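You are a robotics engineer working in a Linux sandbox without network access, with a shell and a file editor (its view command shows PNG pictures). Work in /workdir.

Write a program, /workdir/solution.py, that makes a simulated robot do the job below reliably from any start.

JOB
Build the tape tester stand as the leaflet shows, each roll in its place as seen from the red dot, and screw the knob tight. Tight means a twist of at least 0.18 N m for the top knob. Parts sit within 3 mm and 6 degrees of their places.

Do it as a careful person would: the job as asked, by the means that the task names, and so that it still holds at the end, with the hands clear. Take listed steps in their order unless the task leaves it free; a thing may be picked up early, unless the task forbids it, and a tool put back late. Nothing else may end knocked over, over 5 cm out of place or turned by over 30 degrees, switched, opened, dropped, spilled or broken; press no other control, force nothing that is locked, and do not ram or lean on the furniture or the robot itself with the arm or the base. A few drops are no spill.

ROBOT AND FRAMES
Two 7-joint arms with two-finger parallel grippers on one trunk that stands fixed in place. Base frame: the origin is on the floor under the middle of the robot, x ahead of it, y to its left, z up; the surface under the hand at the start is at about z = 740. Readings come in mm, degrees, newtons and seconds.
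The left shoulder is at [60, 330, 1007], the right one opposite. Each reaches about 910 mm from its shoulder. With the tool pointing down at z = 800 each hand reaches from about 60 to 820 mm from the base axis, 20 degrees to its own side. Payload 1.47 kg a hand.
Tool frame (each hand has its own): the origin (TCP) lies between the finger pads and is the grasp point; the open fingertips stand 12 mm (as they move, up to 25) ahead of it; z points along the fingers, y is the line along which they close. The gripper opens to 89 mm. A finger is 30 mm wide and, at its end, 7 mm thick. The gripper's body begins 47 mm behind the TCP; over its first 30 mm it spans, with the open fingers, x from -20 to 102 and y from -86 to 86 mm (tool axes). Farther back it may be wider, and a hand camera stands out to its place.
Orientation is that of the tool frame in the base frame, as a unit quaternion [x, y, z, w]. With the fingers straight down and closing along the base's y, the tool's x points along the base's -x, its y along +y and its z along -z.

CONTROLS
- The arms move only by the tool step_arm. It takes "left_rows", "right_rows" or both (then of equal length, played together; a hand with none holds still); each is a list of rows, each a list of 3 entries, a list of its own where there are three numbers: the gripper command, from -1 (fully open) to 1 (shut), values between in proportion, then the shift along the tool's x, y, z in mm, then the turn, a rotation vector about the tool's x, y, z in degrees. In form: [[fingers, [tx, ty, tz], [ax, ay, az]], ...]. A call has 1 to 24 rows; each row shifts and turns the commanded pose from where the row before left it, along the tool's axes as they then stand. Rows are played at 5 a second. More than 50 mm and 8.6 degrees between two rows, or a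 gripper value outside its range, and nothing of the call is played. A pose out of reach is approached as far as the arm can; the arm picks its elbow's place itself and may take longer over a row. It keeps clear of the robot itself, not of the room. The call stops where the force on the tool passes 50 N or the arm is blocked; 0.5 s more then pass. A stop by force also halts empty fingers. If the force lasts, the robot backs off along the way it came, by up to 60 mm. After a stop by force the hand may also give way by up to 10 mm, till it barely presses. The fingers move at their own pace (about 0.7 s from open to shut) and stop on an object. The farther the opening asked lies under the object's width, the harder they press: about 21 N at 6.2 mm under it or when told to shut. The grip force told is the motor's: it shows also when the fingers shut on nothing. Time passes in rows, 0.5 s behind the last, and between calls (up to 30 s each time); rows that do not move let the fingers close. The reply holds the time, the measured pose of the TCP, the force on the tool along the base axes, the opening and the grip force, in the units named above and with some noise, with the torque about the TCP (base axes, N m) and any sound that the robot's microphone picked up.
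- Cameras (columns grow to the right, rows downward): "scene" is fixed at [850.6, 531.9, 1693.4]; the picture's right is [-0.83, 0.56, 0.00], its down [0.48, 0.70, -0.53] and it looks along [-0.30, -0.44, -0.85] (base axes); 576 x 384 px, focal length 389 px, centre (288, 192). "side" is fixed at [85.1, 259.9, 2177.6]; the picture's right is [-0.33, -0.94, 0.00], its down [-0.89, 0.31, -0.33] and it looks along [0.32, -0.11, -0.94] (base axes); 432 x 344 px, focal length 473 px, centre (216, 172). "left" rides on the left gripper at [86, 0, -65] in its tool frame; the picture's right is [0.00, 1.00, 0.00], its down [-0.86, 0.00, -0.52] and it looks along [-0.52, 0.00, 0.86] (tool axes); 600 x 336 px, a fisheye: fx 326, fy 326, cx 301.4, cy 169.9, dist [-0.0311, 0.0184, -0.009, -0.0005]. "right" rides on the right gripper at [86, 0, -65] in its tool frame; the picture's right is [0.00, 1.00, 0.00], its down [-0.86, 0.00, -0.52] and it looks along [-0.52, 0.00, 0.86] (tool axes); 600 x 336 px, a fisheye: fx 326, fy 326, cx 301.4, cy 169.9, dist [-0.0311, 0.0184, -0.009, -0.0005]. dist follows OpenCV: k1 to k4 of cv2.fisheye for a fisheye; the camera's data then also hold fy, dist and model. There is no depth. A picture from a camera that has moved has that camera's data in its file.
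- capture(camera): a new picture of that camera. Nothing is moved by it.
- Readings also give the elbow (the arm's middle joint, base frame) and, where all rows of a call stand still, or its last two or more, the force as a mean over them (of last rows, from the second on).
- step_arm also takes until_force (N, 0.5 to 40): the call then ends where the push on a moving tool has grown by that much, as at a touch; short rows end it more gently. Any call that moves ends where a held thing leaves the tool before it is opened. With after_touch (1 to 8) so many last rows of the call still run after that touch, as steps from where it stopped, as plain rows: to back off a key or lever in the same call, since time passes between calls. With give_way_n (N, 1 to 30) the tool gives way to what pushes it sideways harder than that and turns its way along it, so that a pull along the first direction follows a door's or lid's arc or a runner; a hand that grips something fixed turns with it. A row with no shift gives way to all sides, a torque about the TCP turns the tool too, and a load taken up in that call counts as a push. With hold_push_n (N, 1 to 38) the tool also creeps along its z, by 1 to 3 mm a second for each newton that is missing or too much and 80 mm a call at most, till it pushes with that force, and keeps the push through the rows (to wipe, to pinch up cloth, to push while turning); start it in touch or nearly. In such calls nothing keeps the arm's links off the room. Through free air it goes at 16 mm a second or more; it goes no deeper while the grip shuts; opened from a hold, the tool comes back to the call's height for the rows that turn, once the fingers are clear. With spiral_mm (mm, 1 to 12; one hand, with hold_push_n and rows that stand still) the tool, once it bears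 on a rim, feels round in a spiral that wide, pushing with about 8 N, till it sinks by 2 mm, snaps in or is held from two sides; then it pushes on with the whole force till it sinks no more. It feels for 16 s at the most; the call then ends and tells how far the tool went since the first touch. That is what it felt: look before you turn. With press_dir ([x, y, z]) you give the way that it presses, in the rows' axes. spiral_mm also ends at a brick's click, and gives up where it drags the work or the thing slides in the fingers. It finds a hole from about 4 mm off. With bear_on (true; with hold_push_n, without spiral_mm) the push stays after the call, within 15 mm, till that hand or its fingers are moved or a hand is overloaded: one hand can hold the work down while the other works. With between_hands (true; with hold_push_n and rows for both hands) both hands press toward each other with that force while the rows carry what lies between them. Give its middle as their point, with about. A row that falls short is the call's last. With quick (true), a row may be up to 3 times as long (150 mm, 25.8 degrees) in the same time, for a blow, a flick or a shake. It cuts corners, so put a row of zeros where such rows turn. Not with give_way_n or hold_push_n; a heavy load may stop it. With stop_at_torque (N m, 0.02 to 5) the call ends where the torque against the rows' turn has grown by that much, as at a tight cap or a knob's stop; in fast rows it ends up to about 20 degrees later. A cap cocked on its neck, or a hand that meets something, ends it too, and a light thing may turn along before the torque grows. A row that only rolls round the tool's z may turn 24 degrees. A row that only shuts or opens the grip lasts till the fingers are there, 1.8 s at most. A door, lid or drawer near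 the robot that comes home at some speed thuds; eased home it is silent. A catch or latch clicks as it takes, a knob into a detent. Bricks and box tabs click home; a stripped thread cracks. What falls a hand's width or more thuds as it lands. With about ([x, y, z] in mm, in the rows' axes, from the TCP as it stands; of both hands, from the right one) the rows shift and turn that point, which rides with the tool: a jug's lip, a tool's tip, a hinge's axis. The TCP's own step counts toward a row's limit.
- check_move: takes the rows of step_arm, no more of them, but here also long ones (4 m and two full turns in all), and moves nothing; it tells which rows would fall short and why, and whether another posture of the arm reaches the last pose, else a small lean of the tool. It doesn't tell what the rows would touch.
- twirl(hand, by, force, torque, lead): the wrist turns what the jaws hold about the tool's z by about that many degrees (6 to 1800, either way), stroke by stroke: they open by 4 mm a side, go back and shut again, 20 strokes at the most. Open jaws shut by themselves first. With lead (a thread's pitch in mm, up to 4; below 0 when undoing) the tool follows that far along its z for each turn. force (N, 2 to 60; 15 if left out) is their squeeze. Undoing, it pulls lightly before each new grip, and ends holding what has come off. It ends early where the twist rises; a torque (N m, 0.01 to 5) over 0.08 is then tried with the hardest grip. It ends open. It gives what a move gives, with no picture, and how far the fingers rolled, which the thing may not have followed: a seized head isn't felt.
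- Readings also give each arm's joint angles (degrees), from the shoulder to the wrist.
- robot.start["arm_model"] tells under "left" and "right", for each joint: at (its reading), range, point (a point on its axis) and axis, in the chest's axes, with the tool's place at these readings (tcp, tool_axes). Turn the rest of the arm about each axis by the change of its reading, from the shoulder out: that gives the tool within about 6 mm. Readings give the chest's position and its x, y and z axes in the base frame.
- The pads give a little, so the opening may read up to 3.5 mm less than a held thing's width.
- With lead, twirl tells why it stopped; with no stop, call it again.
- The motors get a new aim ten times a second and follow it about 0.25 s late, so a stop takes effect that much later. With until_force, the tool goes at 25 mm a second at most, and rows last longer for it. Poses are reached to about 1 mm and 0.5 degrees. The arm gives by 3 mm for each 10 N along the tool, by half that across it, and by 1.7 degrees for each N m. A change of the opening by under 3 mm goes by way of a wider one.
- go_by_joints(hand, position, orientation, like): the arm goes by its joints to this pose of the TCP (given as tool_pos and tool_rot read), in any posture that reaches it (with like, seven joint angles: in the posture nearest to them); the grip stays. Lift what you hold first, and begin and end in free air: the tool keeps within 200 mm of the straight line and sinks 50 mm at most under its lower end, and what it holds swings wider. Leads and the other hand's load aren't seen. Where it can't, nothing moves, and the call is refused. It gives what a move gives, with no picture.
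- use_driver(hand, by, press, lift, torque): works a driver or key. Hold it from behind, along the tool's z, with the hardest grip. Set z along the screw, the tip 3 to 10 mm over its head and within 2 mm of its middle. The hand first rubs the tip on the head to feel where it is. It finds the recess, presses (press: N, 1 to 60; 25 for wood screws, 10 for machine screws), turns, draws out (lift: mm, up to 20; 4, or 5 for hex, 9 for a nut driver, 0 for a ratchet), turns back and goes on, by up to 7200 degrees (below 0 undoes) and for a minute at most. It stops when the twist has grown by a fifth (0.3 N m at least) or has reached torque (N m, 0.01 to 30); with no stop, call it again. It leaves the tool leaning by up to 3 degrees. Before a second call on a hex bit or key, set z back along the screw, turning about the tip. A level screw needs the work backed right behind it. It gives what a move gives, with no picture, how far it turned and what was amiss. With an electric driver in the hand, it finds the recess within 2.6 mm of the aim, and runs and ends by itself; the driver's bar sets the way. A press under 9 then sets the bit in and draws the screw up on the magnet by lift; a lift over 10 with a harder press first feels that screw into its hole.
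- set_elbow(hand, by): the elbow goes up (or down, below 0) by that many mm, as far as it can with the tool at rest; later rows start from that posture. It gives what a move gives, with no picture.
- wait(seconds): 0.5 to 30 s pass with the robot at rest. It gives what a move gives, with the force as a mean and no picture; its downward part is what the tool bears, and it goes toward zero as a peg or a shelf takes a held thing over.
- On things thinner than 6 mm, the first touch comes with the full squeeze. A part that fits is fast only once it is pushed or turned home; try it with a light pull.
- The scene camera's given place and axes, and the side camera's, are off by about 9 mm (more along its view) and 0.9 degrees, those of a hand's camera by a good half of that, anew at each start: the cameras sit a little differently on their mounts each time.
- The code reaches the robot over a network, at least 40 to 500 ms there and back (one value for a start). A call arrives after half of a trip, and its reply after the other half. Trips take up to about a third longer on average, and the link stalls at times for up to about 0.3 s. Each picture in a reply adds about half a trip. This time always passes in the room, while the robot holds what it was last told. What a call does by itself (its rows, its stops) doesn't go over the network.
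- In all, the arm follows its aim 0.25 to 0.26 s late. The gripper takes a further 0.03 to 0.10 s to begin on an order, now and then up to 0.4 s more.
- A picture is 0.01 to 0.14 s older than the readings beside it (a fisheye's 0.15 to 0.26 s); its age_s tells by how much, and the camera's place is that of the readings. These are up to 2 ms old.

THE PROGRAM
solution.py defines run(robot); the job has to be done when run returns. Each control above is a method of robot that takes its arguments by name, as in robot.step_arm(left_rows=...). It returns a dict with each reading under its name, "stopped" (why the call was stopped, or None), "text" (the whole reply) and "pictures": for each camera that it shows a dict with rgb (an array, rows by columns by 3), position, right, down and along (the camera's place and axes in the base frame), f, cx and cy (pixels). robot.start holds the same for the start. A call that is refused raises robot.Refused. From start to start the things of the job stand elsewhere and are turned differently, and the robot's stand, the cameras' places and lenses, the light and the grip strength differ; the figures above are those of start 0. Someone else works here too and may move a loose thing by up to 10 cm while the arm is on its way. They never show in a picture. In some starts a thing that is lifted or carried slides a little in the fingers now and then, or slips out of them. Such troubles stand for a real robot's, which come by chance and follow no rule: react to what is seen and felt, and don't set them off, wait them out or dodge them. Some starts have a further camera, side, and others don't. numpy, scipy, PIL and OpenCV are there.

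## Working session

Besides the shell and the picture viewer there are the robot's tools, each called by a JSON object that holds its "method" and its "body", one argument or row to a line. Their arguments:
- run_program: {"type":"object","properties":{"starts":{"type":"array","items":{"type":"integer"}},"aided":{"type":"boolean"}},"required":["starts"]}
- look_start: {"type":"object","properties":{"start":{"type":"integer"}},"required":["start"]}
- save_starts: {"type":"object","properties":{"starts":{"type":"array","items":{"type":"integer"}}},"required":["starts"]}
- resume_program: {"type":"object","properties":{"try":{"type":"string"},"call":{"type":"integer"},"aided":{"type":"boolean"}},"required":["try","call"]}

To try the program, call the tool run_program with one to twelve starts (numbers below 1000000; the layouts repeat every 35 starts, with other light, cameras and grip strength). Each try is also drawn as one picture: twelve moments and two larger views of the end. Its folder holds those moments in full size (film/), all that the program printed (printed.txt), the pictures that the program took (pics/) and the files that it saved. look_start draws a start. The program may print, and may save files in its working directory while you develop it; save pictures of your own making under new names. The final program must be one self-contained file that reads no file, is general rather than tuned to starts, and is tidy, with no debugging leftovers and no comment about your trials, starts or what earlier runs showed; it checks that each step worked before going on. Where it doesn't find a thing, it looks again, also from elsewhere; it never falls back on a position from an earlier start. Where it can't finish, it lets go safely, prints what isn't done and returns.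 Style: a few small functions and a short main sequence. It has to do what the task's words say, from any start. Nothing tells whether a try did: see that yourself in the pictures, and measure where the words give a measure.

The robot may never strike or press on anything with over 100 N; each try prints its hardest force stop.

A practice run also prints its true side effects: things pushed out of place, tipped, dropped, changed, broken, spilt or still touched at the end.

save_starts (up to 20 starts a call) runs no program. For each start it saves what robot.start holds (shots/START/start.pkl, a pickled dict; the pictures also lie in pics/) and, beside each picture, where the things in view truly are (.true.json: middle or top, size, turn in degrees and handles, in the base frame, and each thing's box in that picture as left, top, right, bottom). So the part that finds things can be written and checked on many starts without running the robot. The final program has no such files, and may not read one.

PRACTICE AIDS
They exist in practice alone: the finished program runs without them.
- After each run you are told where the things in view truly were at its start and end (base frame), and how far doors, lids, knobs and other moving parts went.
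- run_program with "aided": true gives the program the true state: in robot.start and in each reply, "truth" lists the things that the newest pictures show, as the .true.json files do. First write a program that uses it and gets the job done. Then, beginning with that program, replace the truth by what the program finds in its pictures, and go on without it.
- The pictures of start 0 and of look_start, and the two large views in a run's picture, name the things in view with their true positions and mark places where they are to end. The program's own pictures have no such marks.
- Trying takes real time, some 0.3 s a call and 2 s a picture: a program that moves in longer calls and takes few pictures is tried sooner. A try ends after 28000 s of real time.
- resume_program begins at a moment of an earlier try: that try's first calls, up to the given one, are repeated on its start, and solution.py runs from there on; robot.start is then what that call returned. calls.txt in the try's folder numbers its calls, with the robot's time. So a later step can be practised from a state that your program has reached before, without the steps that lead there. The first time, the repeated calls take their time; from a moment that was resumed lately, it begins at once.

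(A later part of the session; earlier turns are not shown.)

```bash
cd /workdir && ls runs/009_start1 runs/015_start1 runs/016_start1; cat runs/015_start1/log.txt | cut -c1-260; echo; cat runs/016_start1/log.txt | cut -c1-260; tail -n 60 solution.py | cut -c1-200
```

```text
runs/009_start1:
calls.txt
film.png
log.txt
printed.txt
solution.py
states.pkl
views.pkl

runs/015_start1:
calls.txt
film
film.png
log.txt
pics
printed.txt
solution.py
states.pkl
views.pkl

runs/016_start1:
calls.txt
film
film.png
log.txt
pics
printed.txt
solution.py
states.pkl
views.pkl
#1 1264.9 l step {'hold_push_n': 5} at [ 499.6  100.7  922.5 -179.7    0.5] e [-0.7  0.7 -2.7] w 32.1 F [-5.4, 2.0, 5.6]  
X start 1264.9 [ 499.6  100.7  922.5 -179.7    0.5] 32.1 [-5.4, 2.0, 5.6] [0.06, 0.12, 0.01] None []
#2 1325.0 l twir {'by': 1080, 'force': 15, 'torque': 0.08, 'lead': 1.0} at [498.4 101.3 919.3 179.5  -0.2] e [-1.9  1.3 -5.9] w 48.0 F [-0.7, 0.8, -1.0] T [0.0, -0.02, 0.0]  ['fingers rolled: 900.0', 'strokes: 6']
X twirl 1325.0 [498.4 101.3 919.3 179.5  -0.2] 48.0 [-0.7, 0.8, -1.0] [0.0, -0.02, 0.0] None ['fingers rolled: 900.0', 'strokes: 6']
#3 1326.1 l wait  at [498.4 101.3 919.3 179.5  -0.2] e [-1.9  1.3 -5.9] w 48.0 F [-0.1, 0.8, 0.5]  
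#5 1387.4 l twir {'by': 1080, 'force': 15, 'torque': 0.08, 'lead': 1.0} at [499.4 102.  917.7 178.7  -0.5] e [-0.9  2.  -7.5] w 48.0 F [0.4, 0.0, 0.2] T [0.0, 0.04, 0.03]  ['fingers rolled: 900.0', 'strokes: 6']
X twirl 1387.4 [499.4 102.  917.7 178.7  -0.5] 48.0 [0.4, 0.0, 0.2] [0.0, 0.04, 0.03] None ['fingers rolled: 900.0', 'strokes: 6']
#6 1388.5 l wait  at [499.4 102.  917.7 178.7  -0.5] e [-0.9  2.  -7.5] w 48.0 F [0.2, 0.9, 0.0]  
#8 1422.9 l twir {'by': 1080, 'force': 15, 'torque': 0.08, 'lead': 1.0} at [498.4 101.9 916.4  -5.3   0.6] e [-1.9  1.9 -8.8] w 47.7 F [0.2, -0.5, 0.4] T [-0.01, 0.01, 0.02] the twist at the wrist rose to the torque asked for ['fingers rolled: 235.0', 'strokes
X twirl 1422.9 [498.4 101.9 916.4  -5.3   0.6] 47.7 [0.2, -0.5, 0.4] [-0.01, 0.01, 0.02] the twist at the wrist rose to the torque asked for ['fingers rolled: 235.0', 'strokes: 4']
#9 1424.0 l wait  at [498.4 101.9 916.4  -5.3   0.6] e [0. 0. 0.] w 47.7 F [0.3, -0.4, 0.8]  
#11 1425.8 l step  at [498.6 101.7 916.3  72.8   0.6] e [ 0.2 -0.2 -0.1] w 43.6 F [-0.3, 0.1, -0.2]  
X back 1425.8 [498.6 101.7 916.3  72.8   0.6] 43.6 [-0.3, 0.1, -0.2] [0.03, 0.01, 0.02] None []
#12 1427.0 l wait  at [498.7 101.9 916.3  72.4   0.6] e [ 0.3  0.  -0.1] w 43.6 F [-0.1, -0.1, -0.4]  
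#13 1428.1 l wait  at [498.7 101.9 916.3  72.4   0.6] e [ 0.3  0.  -0.1] w 43.6 F [0.1, 0.5, 0.4]  
#14 1429.2 l wait  at [498.7 101.9 916.3  72.4   0.6] e [ 0.3  0.  -0.1] w 43.6 F [0.1, 0.4, -0.3]  
#15 1430.4 l wait  at [498.7 101.9 916.3  72.4   0.6] e [ 0.3  0.  -0.1] w 43.6 F [0.6, -0.2, -0.6]  
X   Tw [-0.01, -0.01, -0.02, 0.0] -0.01 [0.6, -0.2, -0.6]
#16 1431.4 l step  at [498.9 101.9 916.4  72.4   0.6] e [0.5 0.  0. ] w 32.0 F [1.2, -0.6, 0.6]  
X shut 1431.4 [498.9 101.9 916.4  72.4   0.6] 32.0 [1.2, -0.6, 0.6] [-0.05, -0.03, 0.02] None []
#17 1432.4 l step {'hold_push_n': 14, 'bear_on': True} at [498.7 101.8 915.4  64.8   0.3] e [ 0.3 -0.1 -1. ] w 32.0 F [-5.7, 4.0, 12.2]  
X slow 8 1432.4 [498.7 101.8 915.4  64.8   0.3] 32.0 [-5.7, 4.0, 12.2] [0.05, 0.14, 0.06] None []
#18 1433.5 l wait  at [498.7 101.8 915.3  64.7   0.3] e [ 0.3 -0.1 -1.1] w 32.0 F [-4.1, 1.2, 13.4]  
#19 1434.7 l wait  at [498.8 101.8 915.3  64.7   0.3] e [ 0.4 -0.1 -1.1] w 32.0 F [-4.3, 1.2, 13.1]  
#20 1435.8 l wait  at [498.8 101.8 915.2  64.7   0.3] e [ 0.4 -0.1 -1.2] w 32.0 F [-3.3, 1.0, 13.2]  
X   Tw [0.07, 0.05, 0.04] 0.053 [-3.3, 1.0, 13.2]
#21 1436.8 l step {'hold_push_n': 14, 'bear_on': True} at [499.1 102.  913.4  56.6   0.4] e [ 0.7  0.1 -3. ] w 31.7 F [-2.4, 1.0, 10.0]  
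X slow 16 1436.8 [499.1 102.  913.4  56.6   0.4] 31.7 [-2.4, 1.0, 10.0] [0.01, 0.05, 0.08] None []
#22 1438.0 l wait  at [499.1 101.9 913.4  56.5   0.6] e [ 0.7  0.  -3. ] w 31.7 F [-5.8, 1.3, 12.9]  
#23 1439.1 l wait  at [499.2 101.9 913.3  56.5   0.6] e [ 0.8  0.  -3.1] w 31.7 F [-4.7, 0.5, 12.6]  
#24 1440.2 l wait  at [499.2 101.9 913.3  56.5   0.6] e [ 0.8  0.  -3.1] w 31.7 F [-3.5, 1.0, 12.7]  
X   Tw [0.04, 0.02, -0.02] 0.013 [-3.5, 1.0, 12.7]
#25 1441.2 l step {'hold_push_n': 14, 'bear_on': True} at [499.3 101.7 911.4  48.7   0.5] e [ 0.9 -0.2 -5. ] w 31.0 F [-3.6, 0.9, 11.0]  
X slow 24 1441.2 [499.3 101.7 911.4  48.7   0.5] 31.0 [-3.6, 0.9, 11.0] [0.04, 0.09, 0.14] None []
#26 1442.4 l wait  at [499.4 101.7 911.4  48.5   0.6] e [ 1.  -0.2 -5. ] w 31.0 F [-4.6, 1.7, 12.6]  
#27 1443.5 l wait  at [499.4 101.7 911.4  48.4   0.6] e [ 1.  -0.2 -5. ] w 31.0 F [-4.2, 1.6, 13.0]  
#28 1444.6 l wait  at [499.5 101.7 911.4  48.4   0.6] e [ 1.1 -0.2 -5. ] w 31.0 F [-5.0, 1.8, 13.0]  
X   Tw [0.07, 0.07, 0.03] 0.057 [-5.0, 1.8, 13.0]
#29 1445.7 l step {'hold_push_n': 14, 'bear_on': True} at [499.3 101.7 910.5  41.1   0.8] e [ 0.9 -0.2 -5.9] w 31.0 F [-2.9, 1.6, 11.2]  
X slow 32 1445.7 [499.3 101.7 910.5  41.1   0.8] 31.0 [-2.9, 1.6, 11.2] [0.07, 0.11, 0.23] None []
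#30 1446.8 l wait  at [499.4 101.7 910.5  40.8   0.8] e [ 1.  -0.2 -5.9] w 31.0 F [-4.7, 2.2, 15.1]  
#31 1447.9 l wait  at [499.5 101.6 910.5  40.7   0.8] e [ 1.1 -0.3 -5.9] w 31.0 F [-4.0, 2.0, 15.0]  
#32 1449.0 l wait  at [499.5 101.6 910.5  40.7   0.8] e [ 1.1 -0.3 -5.9] w 31.0 F [-5.0, 1.7, 14.2]  
X   Tw [0.07, 0.08, 0.07] 0.073 [-5.0, 1.7, 14.2]
#33 1450.2 l wait  at [499.6 101.6 910.5  40.7   0.8] e [ 1.2 -0.3 -5.9] w 31.0 F [-5.4, 2.0, 13.6]  
#35 1451.6 l step {'hold_push_n': 14, 'bear_on': True} at [499.6 101.8 909.9  32.8   0.8] e [ 1.2 -0.1 -6.5] w 31.6 F [-3.1, 2.0, 12.1]  
X slow 40 1451.6 [499.6 101.8 909.9  32.8   0.8] 31.6 [-3.1, 2.0, 12.1] [0.05, 0.02, 0.2] None []
#36 1452.8 l wait  at [499.7 101.7 909.9  32.6   0.7] e [ 1.3 -0.2 -6.5] w 31.6 F [-3.7, 2.5, 14.1]  
#37 1453.9 l wait  at [499.7 101.7 909.9  32.6   0.7] e [ 1.3 -0.2 -6.5] w 31.6 F [-3.9, 2.7, 13.1]  
#38 1455.0 l wait  at [499.7 101.7 909.9  32.6   0.8] e [ 1.3 -0.2 -6.5] w 31.6 F [-3.1, 2.6, 14.3]  
X   Tw [0.06, 0.05, 0.04] 0.05 [-3.1, 2.6, 14.3]
#39 1456.1 l step {'hold_push_n': 14, 'bear_on': True} at [500.1 101.9 907.6  24.7   1. ] e [ 1.7  0.  -8.8] w 31.6 F [-3.0, 1.2, 11.3]  
X slow 48 1456.1 [500.1 101.9 907.6  24.7   1. ] 31.6 [-3.0, 1.2, 11.3] [-0.02, 0.01, 0.18] None []
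#40 1457.2 l wait  at [500.2 101.8 907.5  24.5   1. ] e [ 1.8 -0.1 -8.9] w 31.6 F [-3.6, 2.7, 13.8]  
#41 1458.3 l wait  at [500.2 101.8 907.5  24.5   1. ] e [ 1.8 -0.1 -8.9] w 31.6 F [-4.1, 2.3, 14.2]  
#42 1459.5 l wait  at [500.3 101.8 907.5  24.5   1. ] e [ 1.9 -0.1 -8.9] w 31.6 F [-3.0, 2.7, 14.0]  
X   Tw [0.05, 0.05, 0.03] 0.043 [-3.0, 2.7, 14.0]
#43 1460.6 l step {'hold_push_n': 14, 'bear_on': True} at [500.5 101.5 905.5  16.8   1.1] e [  2.1  -0.4 -10.9] w 31.2 F [0.1, 0.2, 9.8]  
X slow 56 1460.6 [500.5 101.5 905.5  16.8   1.1] 31.2 [0.1, 0.2, 9.8] [-0.04, 0.02, 0.13] None []
#44 1461.8 l wait  at [500.5 101.5 905.4  16.7   1.1] e [  2.1  -0.4 -11. ] w 31.2 F [-2.1, 0.8, 13.5]  
#45 1462.9 l wait  at [500.5 101.5 905.4  16.6   1.2] e [  2.1  -0.4 -11. ] w 31.2 F [-2.1, 0.0, 13.6]  
#46 1464.0 l wait  at [500.5 101.5 905.4  16.6   1.2] e [  2.1  -0.4 -11. ] w 31.2 F [-3.1, 1.9, 13.9]  
X   Tw [0.05, 0.07, 0.06] 0.06 [-3.1, 1.9, 13.9]
#47 1465.0 l step {'hold_push_n': 14, 'bear_on': True} at [500.8 101.4 903.2   9.1   1.1] e [  2.4  -0.5 -13.2] w 31.8 F [0.1, 1.0, 11.0]  
X slow 64 1465.0 [500.8 101.4 903.2   9.1   1.1] 31.8 [0.1, 1.0, 11.0] [0.02, -0.03, 0.26] None []
#48 1466.2 l wait  at [500.8 101.4 903.2   9.    1.1] e [  2.4  -0.5 -13.2] w 31.8 F [-0.8, 0.8, 12.2]  
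#49 1467.3 l wait  at [500.8 101.4 903.2   8.8   1.1] e [  2.4  -0.5 -13.2] w 31.8 F [0.0, 0.7, 12.2]  
#50 1468.4 l wait  at [500.8 101.4 903.2   8.8   1.1] e [  2.4  -0.5 -13.2] w 31.8 F [-1.1, 0.3, 13.3]  
X   Tw [0.07, 0.11, 0.09] 0.09 [-1.1, 0.3, 13.3]
#51 1469.5 l wait  at [500.8 101.4 903.1   8.8   1.1] e [  2.4  -0.5 -13.3] w 31.8 F [-1.7, 1.5, 13.0]  
#53 1470.8 l step {'hold_push_n': 14, 'bear_on': True} at [500.9 101.2 900.8   0.8   1. ] e [  2.5  -0.7 -15.6] w 31.8 F [1.1, 0.0, 10.1]  
X slow 72 1470.8 [500.9 101.2 900.8   0.8   1. ] 31.8 [1.1, 0.0, 10.1] [0.03, -0.01, 0.16] None []
#54 1471.9 l wait  at [501.  101.2 900.8   0.6   1. ] e [  2.6  -0.7 -15.6] w 31.8 F [-3.2, 1.3, 12.6]  
#55 1473.0 l wait  at [501.  101.2 900.8   0.6   1. ] e [  2.6  -0.7 -15.6] w 31.8 F [-1.4, 2.7, 13.5]  
#56 1474.2 l wait  at [501.  101.2 900.7   0.6   1. ] e [  2.6  -0.7 -15.7] w 31.8 F [-3.2, 1.7, 13.5]  
X   Tw [0.06, 0.08, -0.01] 0.043 [-3.2, 1.7, 13.5]
#57 1475.2 l step {'hold_push_n': 14, 'bear_on': True} at [500.8 101.2 898.6  -7.2   1.3] e [  2.4  -0.7 -17.8] w 30.9 F [-0.1, 0.9, 10.3]  
X slow 80 1475.2 [500.8 101.2 898.6  -7.2   1.3] 30.9 [-0.1, 0.9, 10.3] [0.0, -0.01, 0.1] None []
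#58 1476.3 l wait  at [500.8 101.2 898.6  -7.3   1.4] e [  2.4  -0.7 -17.8] w 30.9 F [-2.4, 1.5, 13.7]  
#59 1477.5 l wait  at [500.9 101.2 898.5  -7.4   1.4] e [  2.5  -0.7 -17.9] w 30.9 F [-3.1, 1.6, 13.4]  
#60 1478.6 l wait  at [500.9 101.2 898.5  -7.4   1.4] e [  2.5  -0.7 -17.9] w 30.9 F [-1.8, 0.1, 13.7]  
X   Tw [0.04, 0.07, -0.01] 0.033 [-1.8, 0.1, 13.7]
#61 1479.6 l step {'hold_push_n': 14, 'bear_on': True} at [501.4 100.6 896.9 -14.9   1.3] e [  3.   -1.3 -19.5] w 31.0 F [-0.1, -0.6, 10.1]  
X slow 88 1479.6 [501.4 100.6 896.9 -14.9   1.3] 31.0 [-0.1, -0.6, 10.1] [0.02, 0.0, 0.2] None []
#62 1480.7 l wait  at [501.4 100.6 896.9 -15.2   1.4] e [  3.   -1.3 -19.5] w 31.0 F [-0.3, -1.2, 13.3]  
#63 1481.9 l wait  at [501.4 100.6 896.9 -15.3   1.4] e [  3.   -1.3 -19.5] w 31.0 F [-0.8, 0.2, 13.7]  
#64 1483.0 l wait  at [501.4 100.6 896.9 -15.3   1.5] e [  3.   -1.3 -19.5] w 31.0 F [-0.5, -0.7, 12.5]  
X   Tw [0.11, 0.1, 0.04] 0.083 [-0.5, -0.7, 12.5]
#65 1484.0 l step {'hold_push_n': 14, 'bear_on': True} at [501.  100.8 894.3 -23.3   1.1] e [  2.6  -1.1 -22.1] w 31.0 F [-1.5, 0.8, 11.6]  
X slow 96 1484.0 [501.  100.8 894.3 -23.3   1.1] 31.0 [-1.5, 0.8, 11.6] [0.02, 0.0, 0.07] None []
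#66 1485.2 l wait  at [501.  100.7 894.2 -23.4   1.2] e [  2.6  -1.2 -22.2] w 31.0 F [-2.6, 1.5, 12.9]  
#67 1486.3 l wait  at [501.  100.7 894.2 -23.4   1.2] e [  2.6  -1.2 -22.2] w 31.0 F [-2.4, 0.9, 14.5]  
#68 1487.4 l wait  at [501.1 100.7 894.2 -23.5   1.2] e [  2.7  -1.2 -22.2] w 31.0 F [-2.6, 1.2, 13.6]  
X   Tw [0.05, 0.0, 0.01] 0.02 [-2.6, 1.2, 13.6]
#69 1488.6 l wait  at [501.1 100.7 894.2 -23.5   1.2] e [  2.7  -1.2 -22.2] w 31.0 F [-2.6, 0.2, 13.4]  
#71 1489.8 l step {'hold_push_n': 14, 'bear_on': True} at [501.6 100.3 893.3 -31.1   1.6] e [  3.2  -1.6 -23.1] w 30.9 F [0.1, 0.4, 12.2]  
X slow 104 1489.8 [501.6 100.3 893.3 -31.1   1.6] 30.9 [0.1, 0.4, 12.2] [-0.02, 0.04, 0.22] None []
#72 1490.9 l wait  at [501.6 100.2 893.2 -31.3   1.7] e [  3.2  -1.7 -23.2] w 30.9 F [-0.8, 1.6, 14.0]  
#73 1492.1 l wait  at [501.6 100.2 893.2 -31.5   1.7] e [  3.2  -1.7 -23.2] w 30.9 F [-0.7, 2.1, 14.3]  
#74 1493.2 l wait  at [501.6 100.2 893.2 -31.5   1.7] e [  3.2  -1.7 -23.2] w 30.9 F [-1.0, 0.5, 14.7]  
X   Tw [0.15, 0.09, 0.04] 0.093 [-1.0, 0.5, 14.7]
#75 1494.2 l step {'hold_push_n': 14, 'bear_on': True} at [501.4 100.2 891.8 -39.2   1.3] e [  3.   -1.7 -24.6] w 31.0 F [-1.2, -1.2, 13.0]  
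X slow 112 1494.2 [501.4 100.2 891.8 -39.2   1.3] 31.0 [-1.2, -1.2, 13.0] [-0.01, 0.02, 0.17] None []
#76 1495.4 l wait  at [501.5 100.2 891.7 -39.3   1.4] e [  3.1  -1.7 -24.7] w 31.0 F [-2.3, 0.2, 14.6]  
#77 1496.6 l wait  at [501.5 100.2 891.7 -39.4   1.4] e [  3.1  -1.7 -24.7] w 31.0 F [-1.8, -0.4, 13.8]  
#78 1497.7 l wait  at [501.5 100.2 891.6 -39.4   1.4] e [  3.1  -1.7 -24.8] w 31.0 F [-1.4, 0.2, 14.8]  
X   Tw [0.11, 0.07, 0.09] 0.09 [-1.4, 0.2, 14.8]
#79 1498.8 l step {'hold_push_n': 14, 'bear_on': True} at [501.2  99.9 889.5 -47.4   1.5] e [  2.8  -2.  -26.9] w 31.0 F [0.8, -0.5, 10.4]  
X slow 120 1498.8 [501.2  99.9 889.5 -47.4   1.5] 31.0 [0.8, -0.5, 10.4] [0.01, 0.03, 0.13] None []
#80 1499.9 l wait  at [501.2  99.9 889.5 -47.6   1.6] e [  2.8  -2.  -26.9] w 31.0 F [-1.9, 0.2, 13.7]  
#81 1501.0 l wait  at [501.3  99.9 889.5 -47.6   1.6] e [  2.9  -2.  -26.9] w 31.0 F [-2.3, 0.8, 13.9]  
#82 1502.2 l wait  at [501.3  99.9 889.5 -47.6   1.6] e [  2.9  -2.  -26.9] w 31.0 F [-2.4, -0.7, 14.8]  
X   Tw [0.04, 0.0, 0.01] 0.017 [-2.4, -0.7, 14.8]
#83 1503.2 l step {'hold_push_n': 14, 'bear_on': True} at [501.5  99.6 887.6 -55.2   1.4] e [  3.1  -2.3 -28.8] w 30.8 F [1.9, -2.7, 10.4]  
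X slow 128 1503.2 [501.5  99.6 887.6 -55.2   1.4] 30.8 [1.9, -2.7, 10.4] [-0.03, 0.11, 0.22] None []
#84 1504.3 l wait  at [501.5  99.6 887.6 -55.4   1.4] e [  3.1  -2.3 -28.8] w 30.8 F [-0.3, -0.8, 13.1]  
#85 1505.6 l wait  at [501.5  99.7 887.6 -55.4   1.4] e [  3.1  -2.2 -28.8] w 30.8 F [-0.1, -1.2, 14.0]  
#86 1506.7 l wait  at [501.5  99.7 887.6 -55.4   1.4] e [  3.1  -2.2 -28.8] w 30.8 F [0.2, -1.4, 14.0]  
X   Tw [0.11, 0.09, 0.06] 0.087 [0.2, -1.4, 14.0]
#87 1507.8 l wait  at [501.5  99.7 887.6 -55.5   1.4] e [  3.1  -2.2 -28.8] w 30.8 F [-0.7, -1.2, 13.3]  
#89 1509.1 l step  at [500.7 100.7 883.6 -55.5   1.4] e [  2.3  -1.2 -32.8] w 52.8 F [1.4, -1.8, 7.3]  
X open 1509.1 [500.7 100.7 883.6 -55.5   1.4] 52.8 [1.4, -1.8, 7.3] [-0.03, 0.01, 0.08] None []
#90 1510.2 l wait  at [500.7 100.7 883.6 -55.5   1.4] e [  2.3  -1.2 -32.8] w 52.8 F [1.5, -1.3, 6.7]  
#92 1512.6 l step  at [498.2 101.8 957.9 -55.4   0.9] e [ -0.2  -0.1 -38.5] w 50.2 F [0.0, 0.6, 0.2]  
X up 1512.6 [498.2 101.8 957.9 -55.4   0.9] 50.2 [0.0, 0.6, 0.2] [-0.02, 0.0, -0.04] None []
#93 1513.7 l wait  at [498.3 101.9 957.9 -55.4   0.9] e [ -0.1   0.  -38.5] w 50.2 F [-0.5, -0.3, -0.9]  
END real 323 cpu 1

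#1 1431.5 l wait  at [498.5 102.1 916.4  72.5   0.6] e [0. 0. 0.] w 43.6 F [0.5, -0.6, -0.2]  
#3 1433.2 l step  at [498.7 102.1 916.4  72.5   0.6] e [0.2 0.  0. ] w 32.1 F [0.4, -0.3, 0.5]  
#4 1434.7 l step {'hold_push_n': 2, 'stop_at_torque': 0.12} at [498.7 102.1 916.4  68.    0.6] e [0.2 0.  0. ] w 32.1 F [0.0, -0.1, 0.8] T [-0.02, 0.0, -0.06] stopped in row 3 (left hand): the torque grew by the amount asked; the commanded pose is now the meas
X push 2 limit 0.12 turned 4.5 1434.7 [498.7 102.1 916.4  68.    0.6] 32.1 24.8 [0.0, -0.1, 0.8] [-0.02, 0.0, -0.06] stopped in row 3 (left hand): the torque grew by the amount  []
#5 1435.7 l step  at [498.7 102.1 916.3  68.5   0.6] e [ 0.   0.  -0.1] w 44.0 F [0.3, 0.4, -0.4]  
#6 1436.7 l go_b  at [499.5 102.2 916.4  72.6   0.7] e [0. 0. 0.] w 44.0 F [-0.2, 1.0, 0.0]  
#7 1437.8 l wait  at [499.3 101.8 916.3  72.5   0.7] e [ 0.8 -0.3 -0.1] w 44.0 F [0.2, -0.1, 0.0]  
#9 1439.2 l step  at [498.9 101.8 916.3  72.5   0.7] e [ 0.4 -0.3 -0.1] w 31.7 F [-0.8, 0.4, 0.9]  
#10 1440.7 l step {'hold_push_n': 2, 'stop_at_torque': 0.16} at [498.9 101.8 916.3  68.2   0.7] e [ 0.4 -0.3 -0.1] w 31.7 F [0.2, -0.2, 0.3] T [0.01, 0.0, 0.0] stopped in row 3 (left hand): the torque grew by the amount asked; the commanded pose is now the mea
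X push 2 limit 0.16 turned 4.3 1440.7 [498.9 101.8 916.3  68.2   0.7] 31.7 25.3 [0.2, -0.2, 0.3] [0.01, 0.0, 0.0] stopped in row 3 (left hand): the torque grew by the amount  []
#11 1441.9 l step  at [498.9 101.8 916.3  68.7   0.7] e [0. 0. 0.] w 43.6 F [-0.4, -1.3, 0.1]  
#12 1442.8 l go_b  at [498.9 101.8 916.3  72.3   0.7] e [0. 0. 0.] w 43.6 F [-0.1, -0.1, -0.4]  
#13 1443.9 l wait  at [498.9 101.8 916.3  72.3   0.7] e [ 0.4 -0.3 -0.1] w 43.6 F [-0.4, 0.4, 1.0]  
#15 1445.6 l step  at [498.9 101.8 916.3  72.3   0.7] e [ 0.4 -0.3 -0.1] w 31.2 F [0.2, 0.3, -0.2]  
#16 1447.0 l step {'hold_push_n': 2, 'stop_at_torque': 0.2} at [498.9 101.8 916.3  68.6   0.7] e [ 0.4 -0.3 -0.1] w 31.2 F [1.2, -0.2, 0.6] T [-0.05, -0.01, -0.12] stopped in row 3 (left hand): the torque grew by the amount asked; the commanded pose is now the
X push 2 limit 0.2 turned 3.9 1447.0 [498.9 101.8 916.3  68.6   0.7] 31.2 24.6 [1.2, -0.2, 0.6] [-0.05, -0.01, -0.12] stopped in row 3 (left hand): the torque grew by the amount  []
#17 1448.1 l step  at [498.9 101.8 916.2  68.7   0.7] e [ 0.   0.  -0.1] w 43.6 F [-0.2, 0.6, 0.7]  
#18 1449.0 l go_b  at [499.  101.9 916.4  72.5   0.7] e [0. 0. 0.] w 43.6 F [-0.2, 1.0, 0.1]  
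#19 1450.1 l wait  at [498.9 101.8 916.3  72.4   0.7] e [ 0.4 -0.3 -0.1] w 43.6 F [0.2, 0.0, 0.1]  
#21 1451.9 l step  at [498.9 101.8 916.4  72.5   0.7] e [ 0.4 -0.3  0. ] w 31.5 F [0.6, 0.5, 0.1]  
#22 1453.0 l step {'hold_push_n': 4, 'stop_at_torque': 0.16} at [498.9 101.8 916.4  71.4   0.7] e [ 0.4 -0.3  0. ] w 31.5 F [1.1, 0.6, -0.1] T [0.01, -0.04, -0.09] stopped in row 2 (left hand): the torque grew by the amount asked; the commanded pose is now the
X push 4 limit 0.16 turned 1.1 1453.0 [498.9 101.8 916.4  71.4   0.7] 31.5 24.3 [1.1, 0.6, -0.1] [0.01, -0.04, -0.09] stopped in row 2 (left hand): the torque grew by the amount  []
#23 1454.0 l step  at [498.9 101.9 916.3  71.7   0.7] e [ 0.   0.1 -0.1] w 43.6 F [0.4, -0.3, 1.2]  
#24 1454.9 l go_b  at [498.9 101.9 916.3  72.5   0.7] e [ 0.  0. -0.] w 43.6 F [0.5, -0.1, -0.9]  
#25 1456.0 l wait  at [498.9 101.8 916.3  72.5   0.7] e [ 0.4 -0.3 -0.1] w 43.6 F [0.8, 0.7, 0.0]  
#27 1457.4 l step  at [498.9 101.8 916.4  72.6   0.8] e [ 0.4 -0.3  0. ] w 31.6 F [-0.2, 0.3, 0.0]  
#28 1459.4 l step {'hold_push_n': 4, 'stop_at_torque': 0.2} at [498.8 101.5 916.3  66.5   0.8] e [ 0.3 -0.6 -0.1] w 31.2 F [0.7, 0.0, 0.3] T [0.01, -0.02, -0.08] stopped in row 4 (left hand): the torque grew by the amount asked; the commanded pose is now the m
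X push 4 limit 0.2 turned 6.0 1459.4 [498.8 101.5 916.3  66.5   0.8] 31.2 24.8 [0.7, 0.0, 0.3] [0.01, -0.02, -0.08] stopped in row 4 (left hand): the torque grew by the amount  []
#29 1460.4 l step  at [498.8 101.5 916.2  66.5   0.8] e [ 0.   0.  -0.1] w 43.8 F [0.2, 0.6, -0.9]  
#30 1461.4 l go_b  at [498.9 101.7 916.3  72.6   0.7] e [0. 0. 0.] w 43.8 F [-0.2, 0.0, 0.0]  
#31 1462.5 l wait  at [498.8 101.7 916.3  72.5   0.7] e [ 0.3 -0.4 -0.1] w 43.8 F [0.5, -0.9, 0.6]  
#33 1463.7 l step  at [498.9 101.7 916.4  72.5   0.7] e [ 0.4 -0.4  0. ] w 31.9 F [-0.7, -0.5, -0.2]  
#34 1465.8 l step {'hold_push_n': 4, 'stop_at_torque': 0.24} at [498.6 101.1 916.   66.1   0.5] e [ 0.1 -1.  -0.4] w 31.6 F [-0.1, 0.3, -0.1] T [-0.03, -0.03, -0.08] stopped in row 4 (left hand): the torque grew by the amount asked; the commanded pose is now t
X push 4 limit 0.24 turned 6.4 1465.8 [498.6 101.1 916.   66.1   0.5] 31.6 24.9 [-0.1, 0.3, -0.1] [-0.03, -0.03, -0.08] stopped in row 4 (left hand): the torque grew by the amount  []
#35 1466.8 l step  at [498.6 101.1 916.   66.3   0.6] e [0. 0. 0.] w 43.4 F [-0.5, 1.2, 0.6]  
#36 1467.8 l go_b  at [499.1 101.8 916.   72.8   0.6] e [0. 0. 0.] w 43.4 F [-0.4, 0.3, -0.3]  
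#37 1468.9 l wait  at [498.9 101.6 916.   72.6   0.6] e [ 0.4 -0.5 -0.4] w 43.4 F [0.5, -0.1, 0.2]  
#39 1470.2 l step  at [498.6 101.7 916.   72.6   0.6] e [ 0.1 -0.4 -0.4] w 31.9 F [-1.9, 0.1, 0.8]  
#40 1472.0 l step {'hold_push_n': 6, 'stop_at_torque': 0.2} at [498.5 101.2 915.3  66.7   0.5] e [ 0.  -0.9 -1.1] w 31.3 F [-1.0, 0.9, 0.4] T [0.01, 0.02, -0.16] stopped in row 5 (left hand): the torque grew by the amount asked; the commanded pose is now the m
X push 6 limit 0.2 turned 5.8 1472.0 [498.5 101.2 915.3  66.7   0.5] 31.3 25.1 [-1.0, 0.9, 0.4] [0.01, 0.02, -0.16] stopped in row 5 (left hand): the torque grew by the amount  []
#41 1473.0 l step  at [498.5 101.2 915.3  67.4   0.5] e [0. 0. 0.] w 43.5 F [0.0, 0.1, 0.1]  
#42 1474.0 l go_b  at [498.9 101.8 916.4  72.4   0.5] e [0. 0. 0.] w 43.5 F [-0.2, 0.0, -0.5]  
#43 1475.1 l wait  at [498.8 101.6 916.6  72.4   0.5] e [ 0.3 -0.5  0.2] w 43.5 F [0.0, 0.4, -0.3]  
#45 1476.5 l step  at [498.7 101.7 916.6  72.4   0.5] e [ 0.2 -0.4  0.2] w 32.2 F [0.5, 0.1, 0.9]  
#46 1478.6 l step {'hold_push_n': 6, 'stop_at_torque': 0.24} at [498.6 101.3 916.   66.3   0.4] e [ 0.1 -0.8 -0.4] w 31.1 F [0.2, 0.3, 0.0] T [-0.02, -0.05, -0.06] stopped in row 4 (left hand): the torque grew by the amount asked; the commanded pose is now the
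X push 6 limit 0.24 turned 6.2 1478.6 [498.6 101.3 916.   66.3   0.4] 31.1 24.5 [0.2, 0.3, 0.0] [-0.02, -0.05, -0.06] stopped in row 4 (left hand): the torque grew by the amount  []
#47 1479.6 l step  at [498.5 101.3 916.   66.3   0.4] e [-0.1  0.   0. ] w 43.7 F [-0.7, 0.4, 0.7]  
#48 1480.5 l go_b  at [499.1 101.8 916.   72.4   0.3] e [0. 0. 0.] w 43.7 F [0.4, 0.1, 0.1]  
#49 1481.7 l wait  at [498.8 101.6 916.2  72.4   0.3] e [ 0.3 -0.5 -0.2] w 43.7 F [0.9, -0.2, -0.5]  
#51 1483.4 l step  at [498.8 101.6 916.2  72.4   0.4] e [ 0.3 -0.5 -0.2] w 31.6 F [-0.8, 0.4, 0.0]  
#52 1485.8 l step {'hold_push_n': 6, 'stop_at_torque': 0.28} at [498.6 101.3 915.1  63.8   0.3] e [ 0.1 -0.8 -1.3] w 31.4 F [-1.1, -0.1, 1.1] T [-0.05, -0.02, -0.09] stopped in row 5 (left hand): the torque grew by the amount asked; the commanded pose is now t
X push 6 limit 0.28 turned 8.7 1485.8 [498.6 101.3 915.1  63.8   0.3] 31.4 25.2 [-1.1, -0.1, 1.1] [-0.05, -0.02, -0.09] stopped in row 5 (left hand): the torque grew by the amount  []
#53 1486.8 l step  at [498.6 101.3 915.1  64.2   0.3] e [0. 0. 0.] w 44.2 F [0.8, 0.1, 1.1]  
#54 1487.8 l go_b  at [499.7 101.8 916.5  72.4   0.3] e [0. 0. 0.] w 44.2 F [-0.3, 0.1, -0.2]  
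#55 1489.0 l wait  at [499.6 101.8 916.3  72.3   0.3] e [ 1.1 -0.3 -0.1] w 44.2 F [1.1, -0.1, -1.3]  
#57 1490.2 l step  at [499.2 101.9 916.3  72.3   0.3] e [ 0.7 -0.2 -0.1] w 31.7 F [1.0, -0.5, -0.2]  
#58 1492.3 l step {'hold_push_n': 8, 'stop_at_torque': 0.24} at [498.9 101.3 915.1  64.8   0.5] e [ 0.4 -0.8 -1.3] w 31.5 F [0.5, -0.9, 0.1] T [-0.02, 0.07, -0.16] stopped in row 5 (left hand): the torque grew by the amount asked; the commanded pose is now the
X push 8 limit 0.24 turned 7.7 1492.3 [498.9 101.3 915.1  64.8   0.5] 31.5 24.8 [0.5, -0.9, 0.1] [-0.02, 0.07, -0.16] stopped in row 5 (left hand): the torque grew by the amount  []
#59 1493.5 l step  at [498.9 101.3 915.1  65.3   0.5] e [0. 0. 0.] w 44.4 F [0.3, 0.0, 0.1]  
#60 1494.5 l go_b  at [498.7 101.4 916.4  72.5   0.5] e [-0.  0.  0.] w 44.4 F [1.2, -1.1, 0.4]  
#61 1495.6 l wait  at [498.7 101.4 916.4  72.5   0.5] e [ 0.2 -0.7  0. ] w 44.4 F [-0.4, -0.3, 0.0]  
#63 1497.4 l step  at [499.1 101.2 916.5  72.5   0.5] e [ 0.6 -0.9  0.1] w 32.1 F [0.0, 0.1, -0.4]  
#64 1500.0 l step {'hold_push_n': 8, 'stop_at_torque': 0.28} at [498.7 101.2 915.   63.1   0.5] e [ 0.2 -0.9 -1.4] w 31.0 F [-0.1, -0.7, -1.3] T [-0.02, -0.02, -0.13] stopped in row 6 (left hand): the torque grew by the amount asked; the commanded pose is now 
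X push 8 limit 0.28 turned 9.4 1500.0 [498.7 101.2 915.   63.1   0.5] 31.0 24.6 [-0.1, -0.7, -1.3] [-0.02, -0.02, -0.13] stopped in row 6 (left hand): the torque grew by the amount  []
#65 1501.0 l step  at [498.7 101.2 914.9  63.8   0.5] e [ 0.   0.  -0.1] w 43.6 F [-0.1, -0.2, -0.7]  
#66 1502.0 l go_b  at [499.4 101.6 916.4  72.4   0.5] e [0. 0. 0.] w 43.6 F [-0.8, 0.2, -0.3]  
#67 1503.2 l wait  at [499.3 101.7 916.2  72.3   0.5] e [ 0.8 -0.4 -0.2] w 43.6 F [0.2, -1.2, 0.3]  
#69 1504.9 l step  at [499.1 101.7 916.2  72.3   0.5] e [ 0.6 -0.4 -0.2] w 31.8 F [0.3, -0.2, -0.4]  
#70 1507.9 l step {'hold_push_n': 8, 'stop_at_torque': 0.32} at [499.1 101.5 914.7  60.3   0.6] e [ 0.6 -0.6 -1.7] w 31.5 F [0.4, 0.0, -0.4] T [0.09, 0.06, -0.09] stopped in row 7 (left hand): the torque grew by the amount asked; the commanded pose is now the 
X push 8 limit 0.32 turned 12.2 1507.9 [499.1 101.5 914.7  60.3   0.6] 31.5 25.4 [0.4, 0.0, -0.4] [0.09, 0.06, -0.09] stopped in row 7 (left hand): the torque grew by the amount  []
#71 1509.0 l step  at [499.  101.6 914.6  60.3   0.6] e [-0.1  0.1 -0.1] w 44.2 F [0.7, 0.8, 0.5]  
#72 1510.0 l go_b  at [499.1 101.3 916.7  72.3   0.6] e [ 0. -0.  0.] w 44.2 F [-0.3, 0.0, 0.0]  
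#73 1511.2 l wait  at [499.  101.4 916.5  72.3   0.6] e [ 0.5 -0.7  0.1] w 44.2 F [-0.7, -0.8, 0.0]  
#75 1512.8 l step  at [498.4 101.6 986.   72.3   0.6] e [-0.1 -0.5 -0.4] w 44.2 F [0.3, -0.3, -1.5]  
#76 1513.9 l wait  at [498.5 101.5 986.4  72.3   0.6] e [ 0.  -0.6  0. ] w 44.2 F [-0.7, 0.0, -0.4]  
END real 99 cpu 1
    f = getattr(owner, name) if owner else globals()[name]
    def g(*a, **k):
        r = f(*a, **k); show(r, *a, **k); return r
    setattr(owner, name, g) if owner else globals().__setitem__(name, g)
_call = Hand.call
def _c(self, control, **a):
    _N[0] += 1; aim = self.aim.copy()
    try: return _call(self, control, **a)
    finally:
        r = self.reply; s = self.side; e = self.pose - aim; e[3] = wrap(e[3]); e *= control != "go_by_joints"
        o = {k: v for k, v in a.items() if k not in (s + "_rows", "hand", "position", "like", "orientation", "press_dir", "seconds")}
        extra = [l for l in r.get("text", "").split("\n") if l and not l.startswith(("left_", "right_", "chest", "time", "stopped", "truth")) and "joints allow a turn" not in l]
        _log(f"#{_N[0]} {r['time_s']} {s[0]} {control[:4]} {o or ''} at {self.pose.round(1)} e {e[:3].round(1)} w {self.width} F {r[s+'_force']}" + (f" T {r[s+'_torque']}" if control == "twirl" or "st
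Hand.call = _c
def _look(v, hand):
    _N[0] += 1; v.n = len(_V)
    _V.append(dict(pic=v.picture, tcp=v.tcp, mount=hand.mount, grey=hand.grey, side=hand.side, pose=hand.pose, call=_N[0], fits=[], hold=hand.hold and vars(hand.hold)))
_wrap("look", _look, Hand)
def _fit(r, view, outline, guess, free):
    who = _sys._getframe(2).f_code.co_name; who = _sys._getframe(3).f_code.co_name if who in ("measure", "<genexpr>") else who
    _V[view.n]["fits"].append(dict(who=who, outline=outline.astype(np.float32), guess=guess.copy(), free=free, place=r[0].copy(), share=r[1]))
    if who != "find_parts": _log(f"   fit v{view.n} {who} {r[0].round(1)} d {r[0] - guess} q {r[1]:.2f}")
_wrap("fit", _fit)
_wrap("solve_mount", lambda r, *a: _log("   mount", *r))
_wrap("take_stock", lambda r, w, v: _log("STOCK", w.leaflet, w.back, [(p.name, *p.place[:3].round().astype(int).tolist()) for p in w.loose]))
_wrap("find_stand", lambda r, *a: r > 3 and _log("MOVED stand", r))
_wrap("check_hold", lambda r, h, v: r > 2 and _log("SLID", r, h.hold))
_ds = do_step
def do_step(hands, world, name, index, round_):
    _log(f"STEP {name} {index} round {round_} call {_N[0]}"); _ST[_N[0]] = _pk.dumps(dict(
        hands={s: {k: (vars(v) if isinstance(v, Hold) else v) for k, v in vars(h).items() if k not in ("robot", "reply")} for s, h in hands.items()},
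        stand=vars(world.stand), loose=[vars(p) for p in world.loose], world={k: v for k, v in vars(world).items() if k not in ("stand", "loose")}, step=(name, index)))
    _ds(hands, world, name, index, round_)
_ti = Trouble.__init__
def _t(self, *a): _log("TROUBLE", *a); _ti(self, *a)
Trouble.__init__ = _t
_run = run
def run(robot):
    t = _time.time()
    try: _run(robot)
    except BaseException: _log(_tb.format_exc()); print(_tb.format_exc()[-700:])
    _log("END real", round(_time.time() - t), "cpu", round(_time.process_time()))
    _pk.dump(_V, open("views.pkl", "wb")); _pk.dump(_ST, open("states.pkl", "wb"))

import base64
_B=b'gASVLAYAAAAAAAB9lCiMBWhhbmRzlH2UKIwEbGVmdJR9lCiMBHNpZGWUjARsZWZ0lIwHb3BlbmluZ5RLMYwEaG9sZJROjAVtb3VudJSMFm51bXB5Ll9jb3JlLm11bHRpYXJyYXmUjAxfcmVjb25zdHJ1Y3SUk5SMBW51bXB5lIwHbmRhcnJheZSTlEsAhZRDAWK

def _run(robot):
    h = Hand(robot, "left"); h.opening = 44
    st = _pk.loads(base64.b64decode(_B)); h.mount = st["hands"]["left"]["mount"]; h.grey = st["hands"]["left"]["grey"]
    def roll(by, step, **o):
        n = int(np.ceil(abs(by) / step))
        return h.play([h.aim + [0, 0, 0, by * (k + 1) / n, 0] for k in range(n)], **o)
    def show(tag): _log("X", tag, h.reply["time_s"], h.pose.round(1), h.width, h.reply["left_grasp_force"], h.reply["left_force"], h.reply["left_torque"], (h.reply["stopped"] or "")[:60], [l for l in 
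    home = h.pose.copy(); h.look()
    for push, limit in ((2, .12), (2, .16), (2, .2), (4, .16), (4, .2), (4, .24), (6, .2), (6, .24), (6, .28), (8, .24), (8, .28), (8, .32)):
        h.grip(0)
        roll(-24, 2, hold_push_n=push, stop_at_torque=limit); show(f"push {push} limit {limit} turned {home[3] - h.pose[3]:.1f}")
        h.grip(44); h.jump(home); h.look()
    h.glide(shifted(h.aim, 70)); h.look()
```

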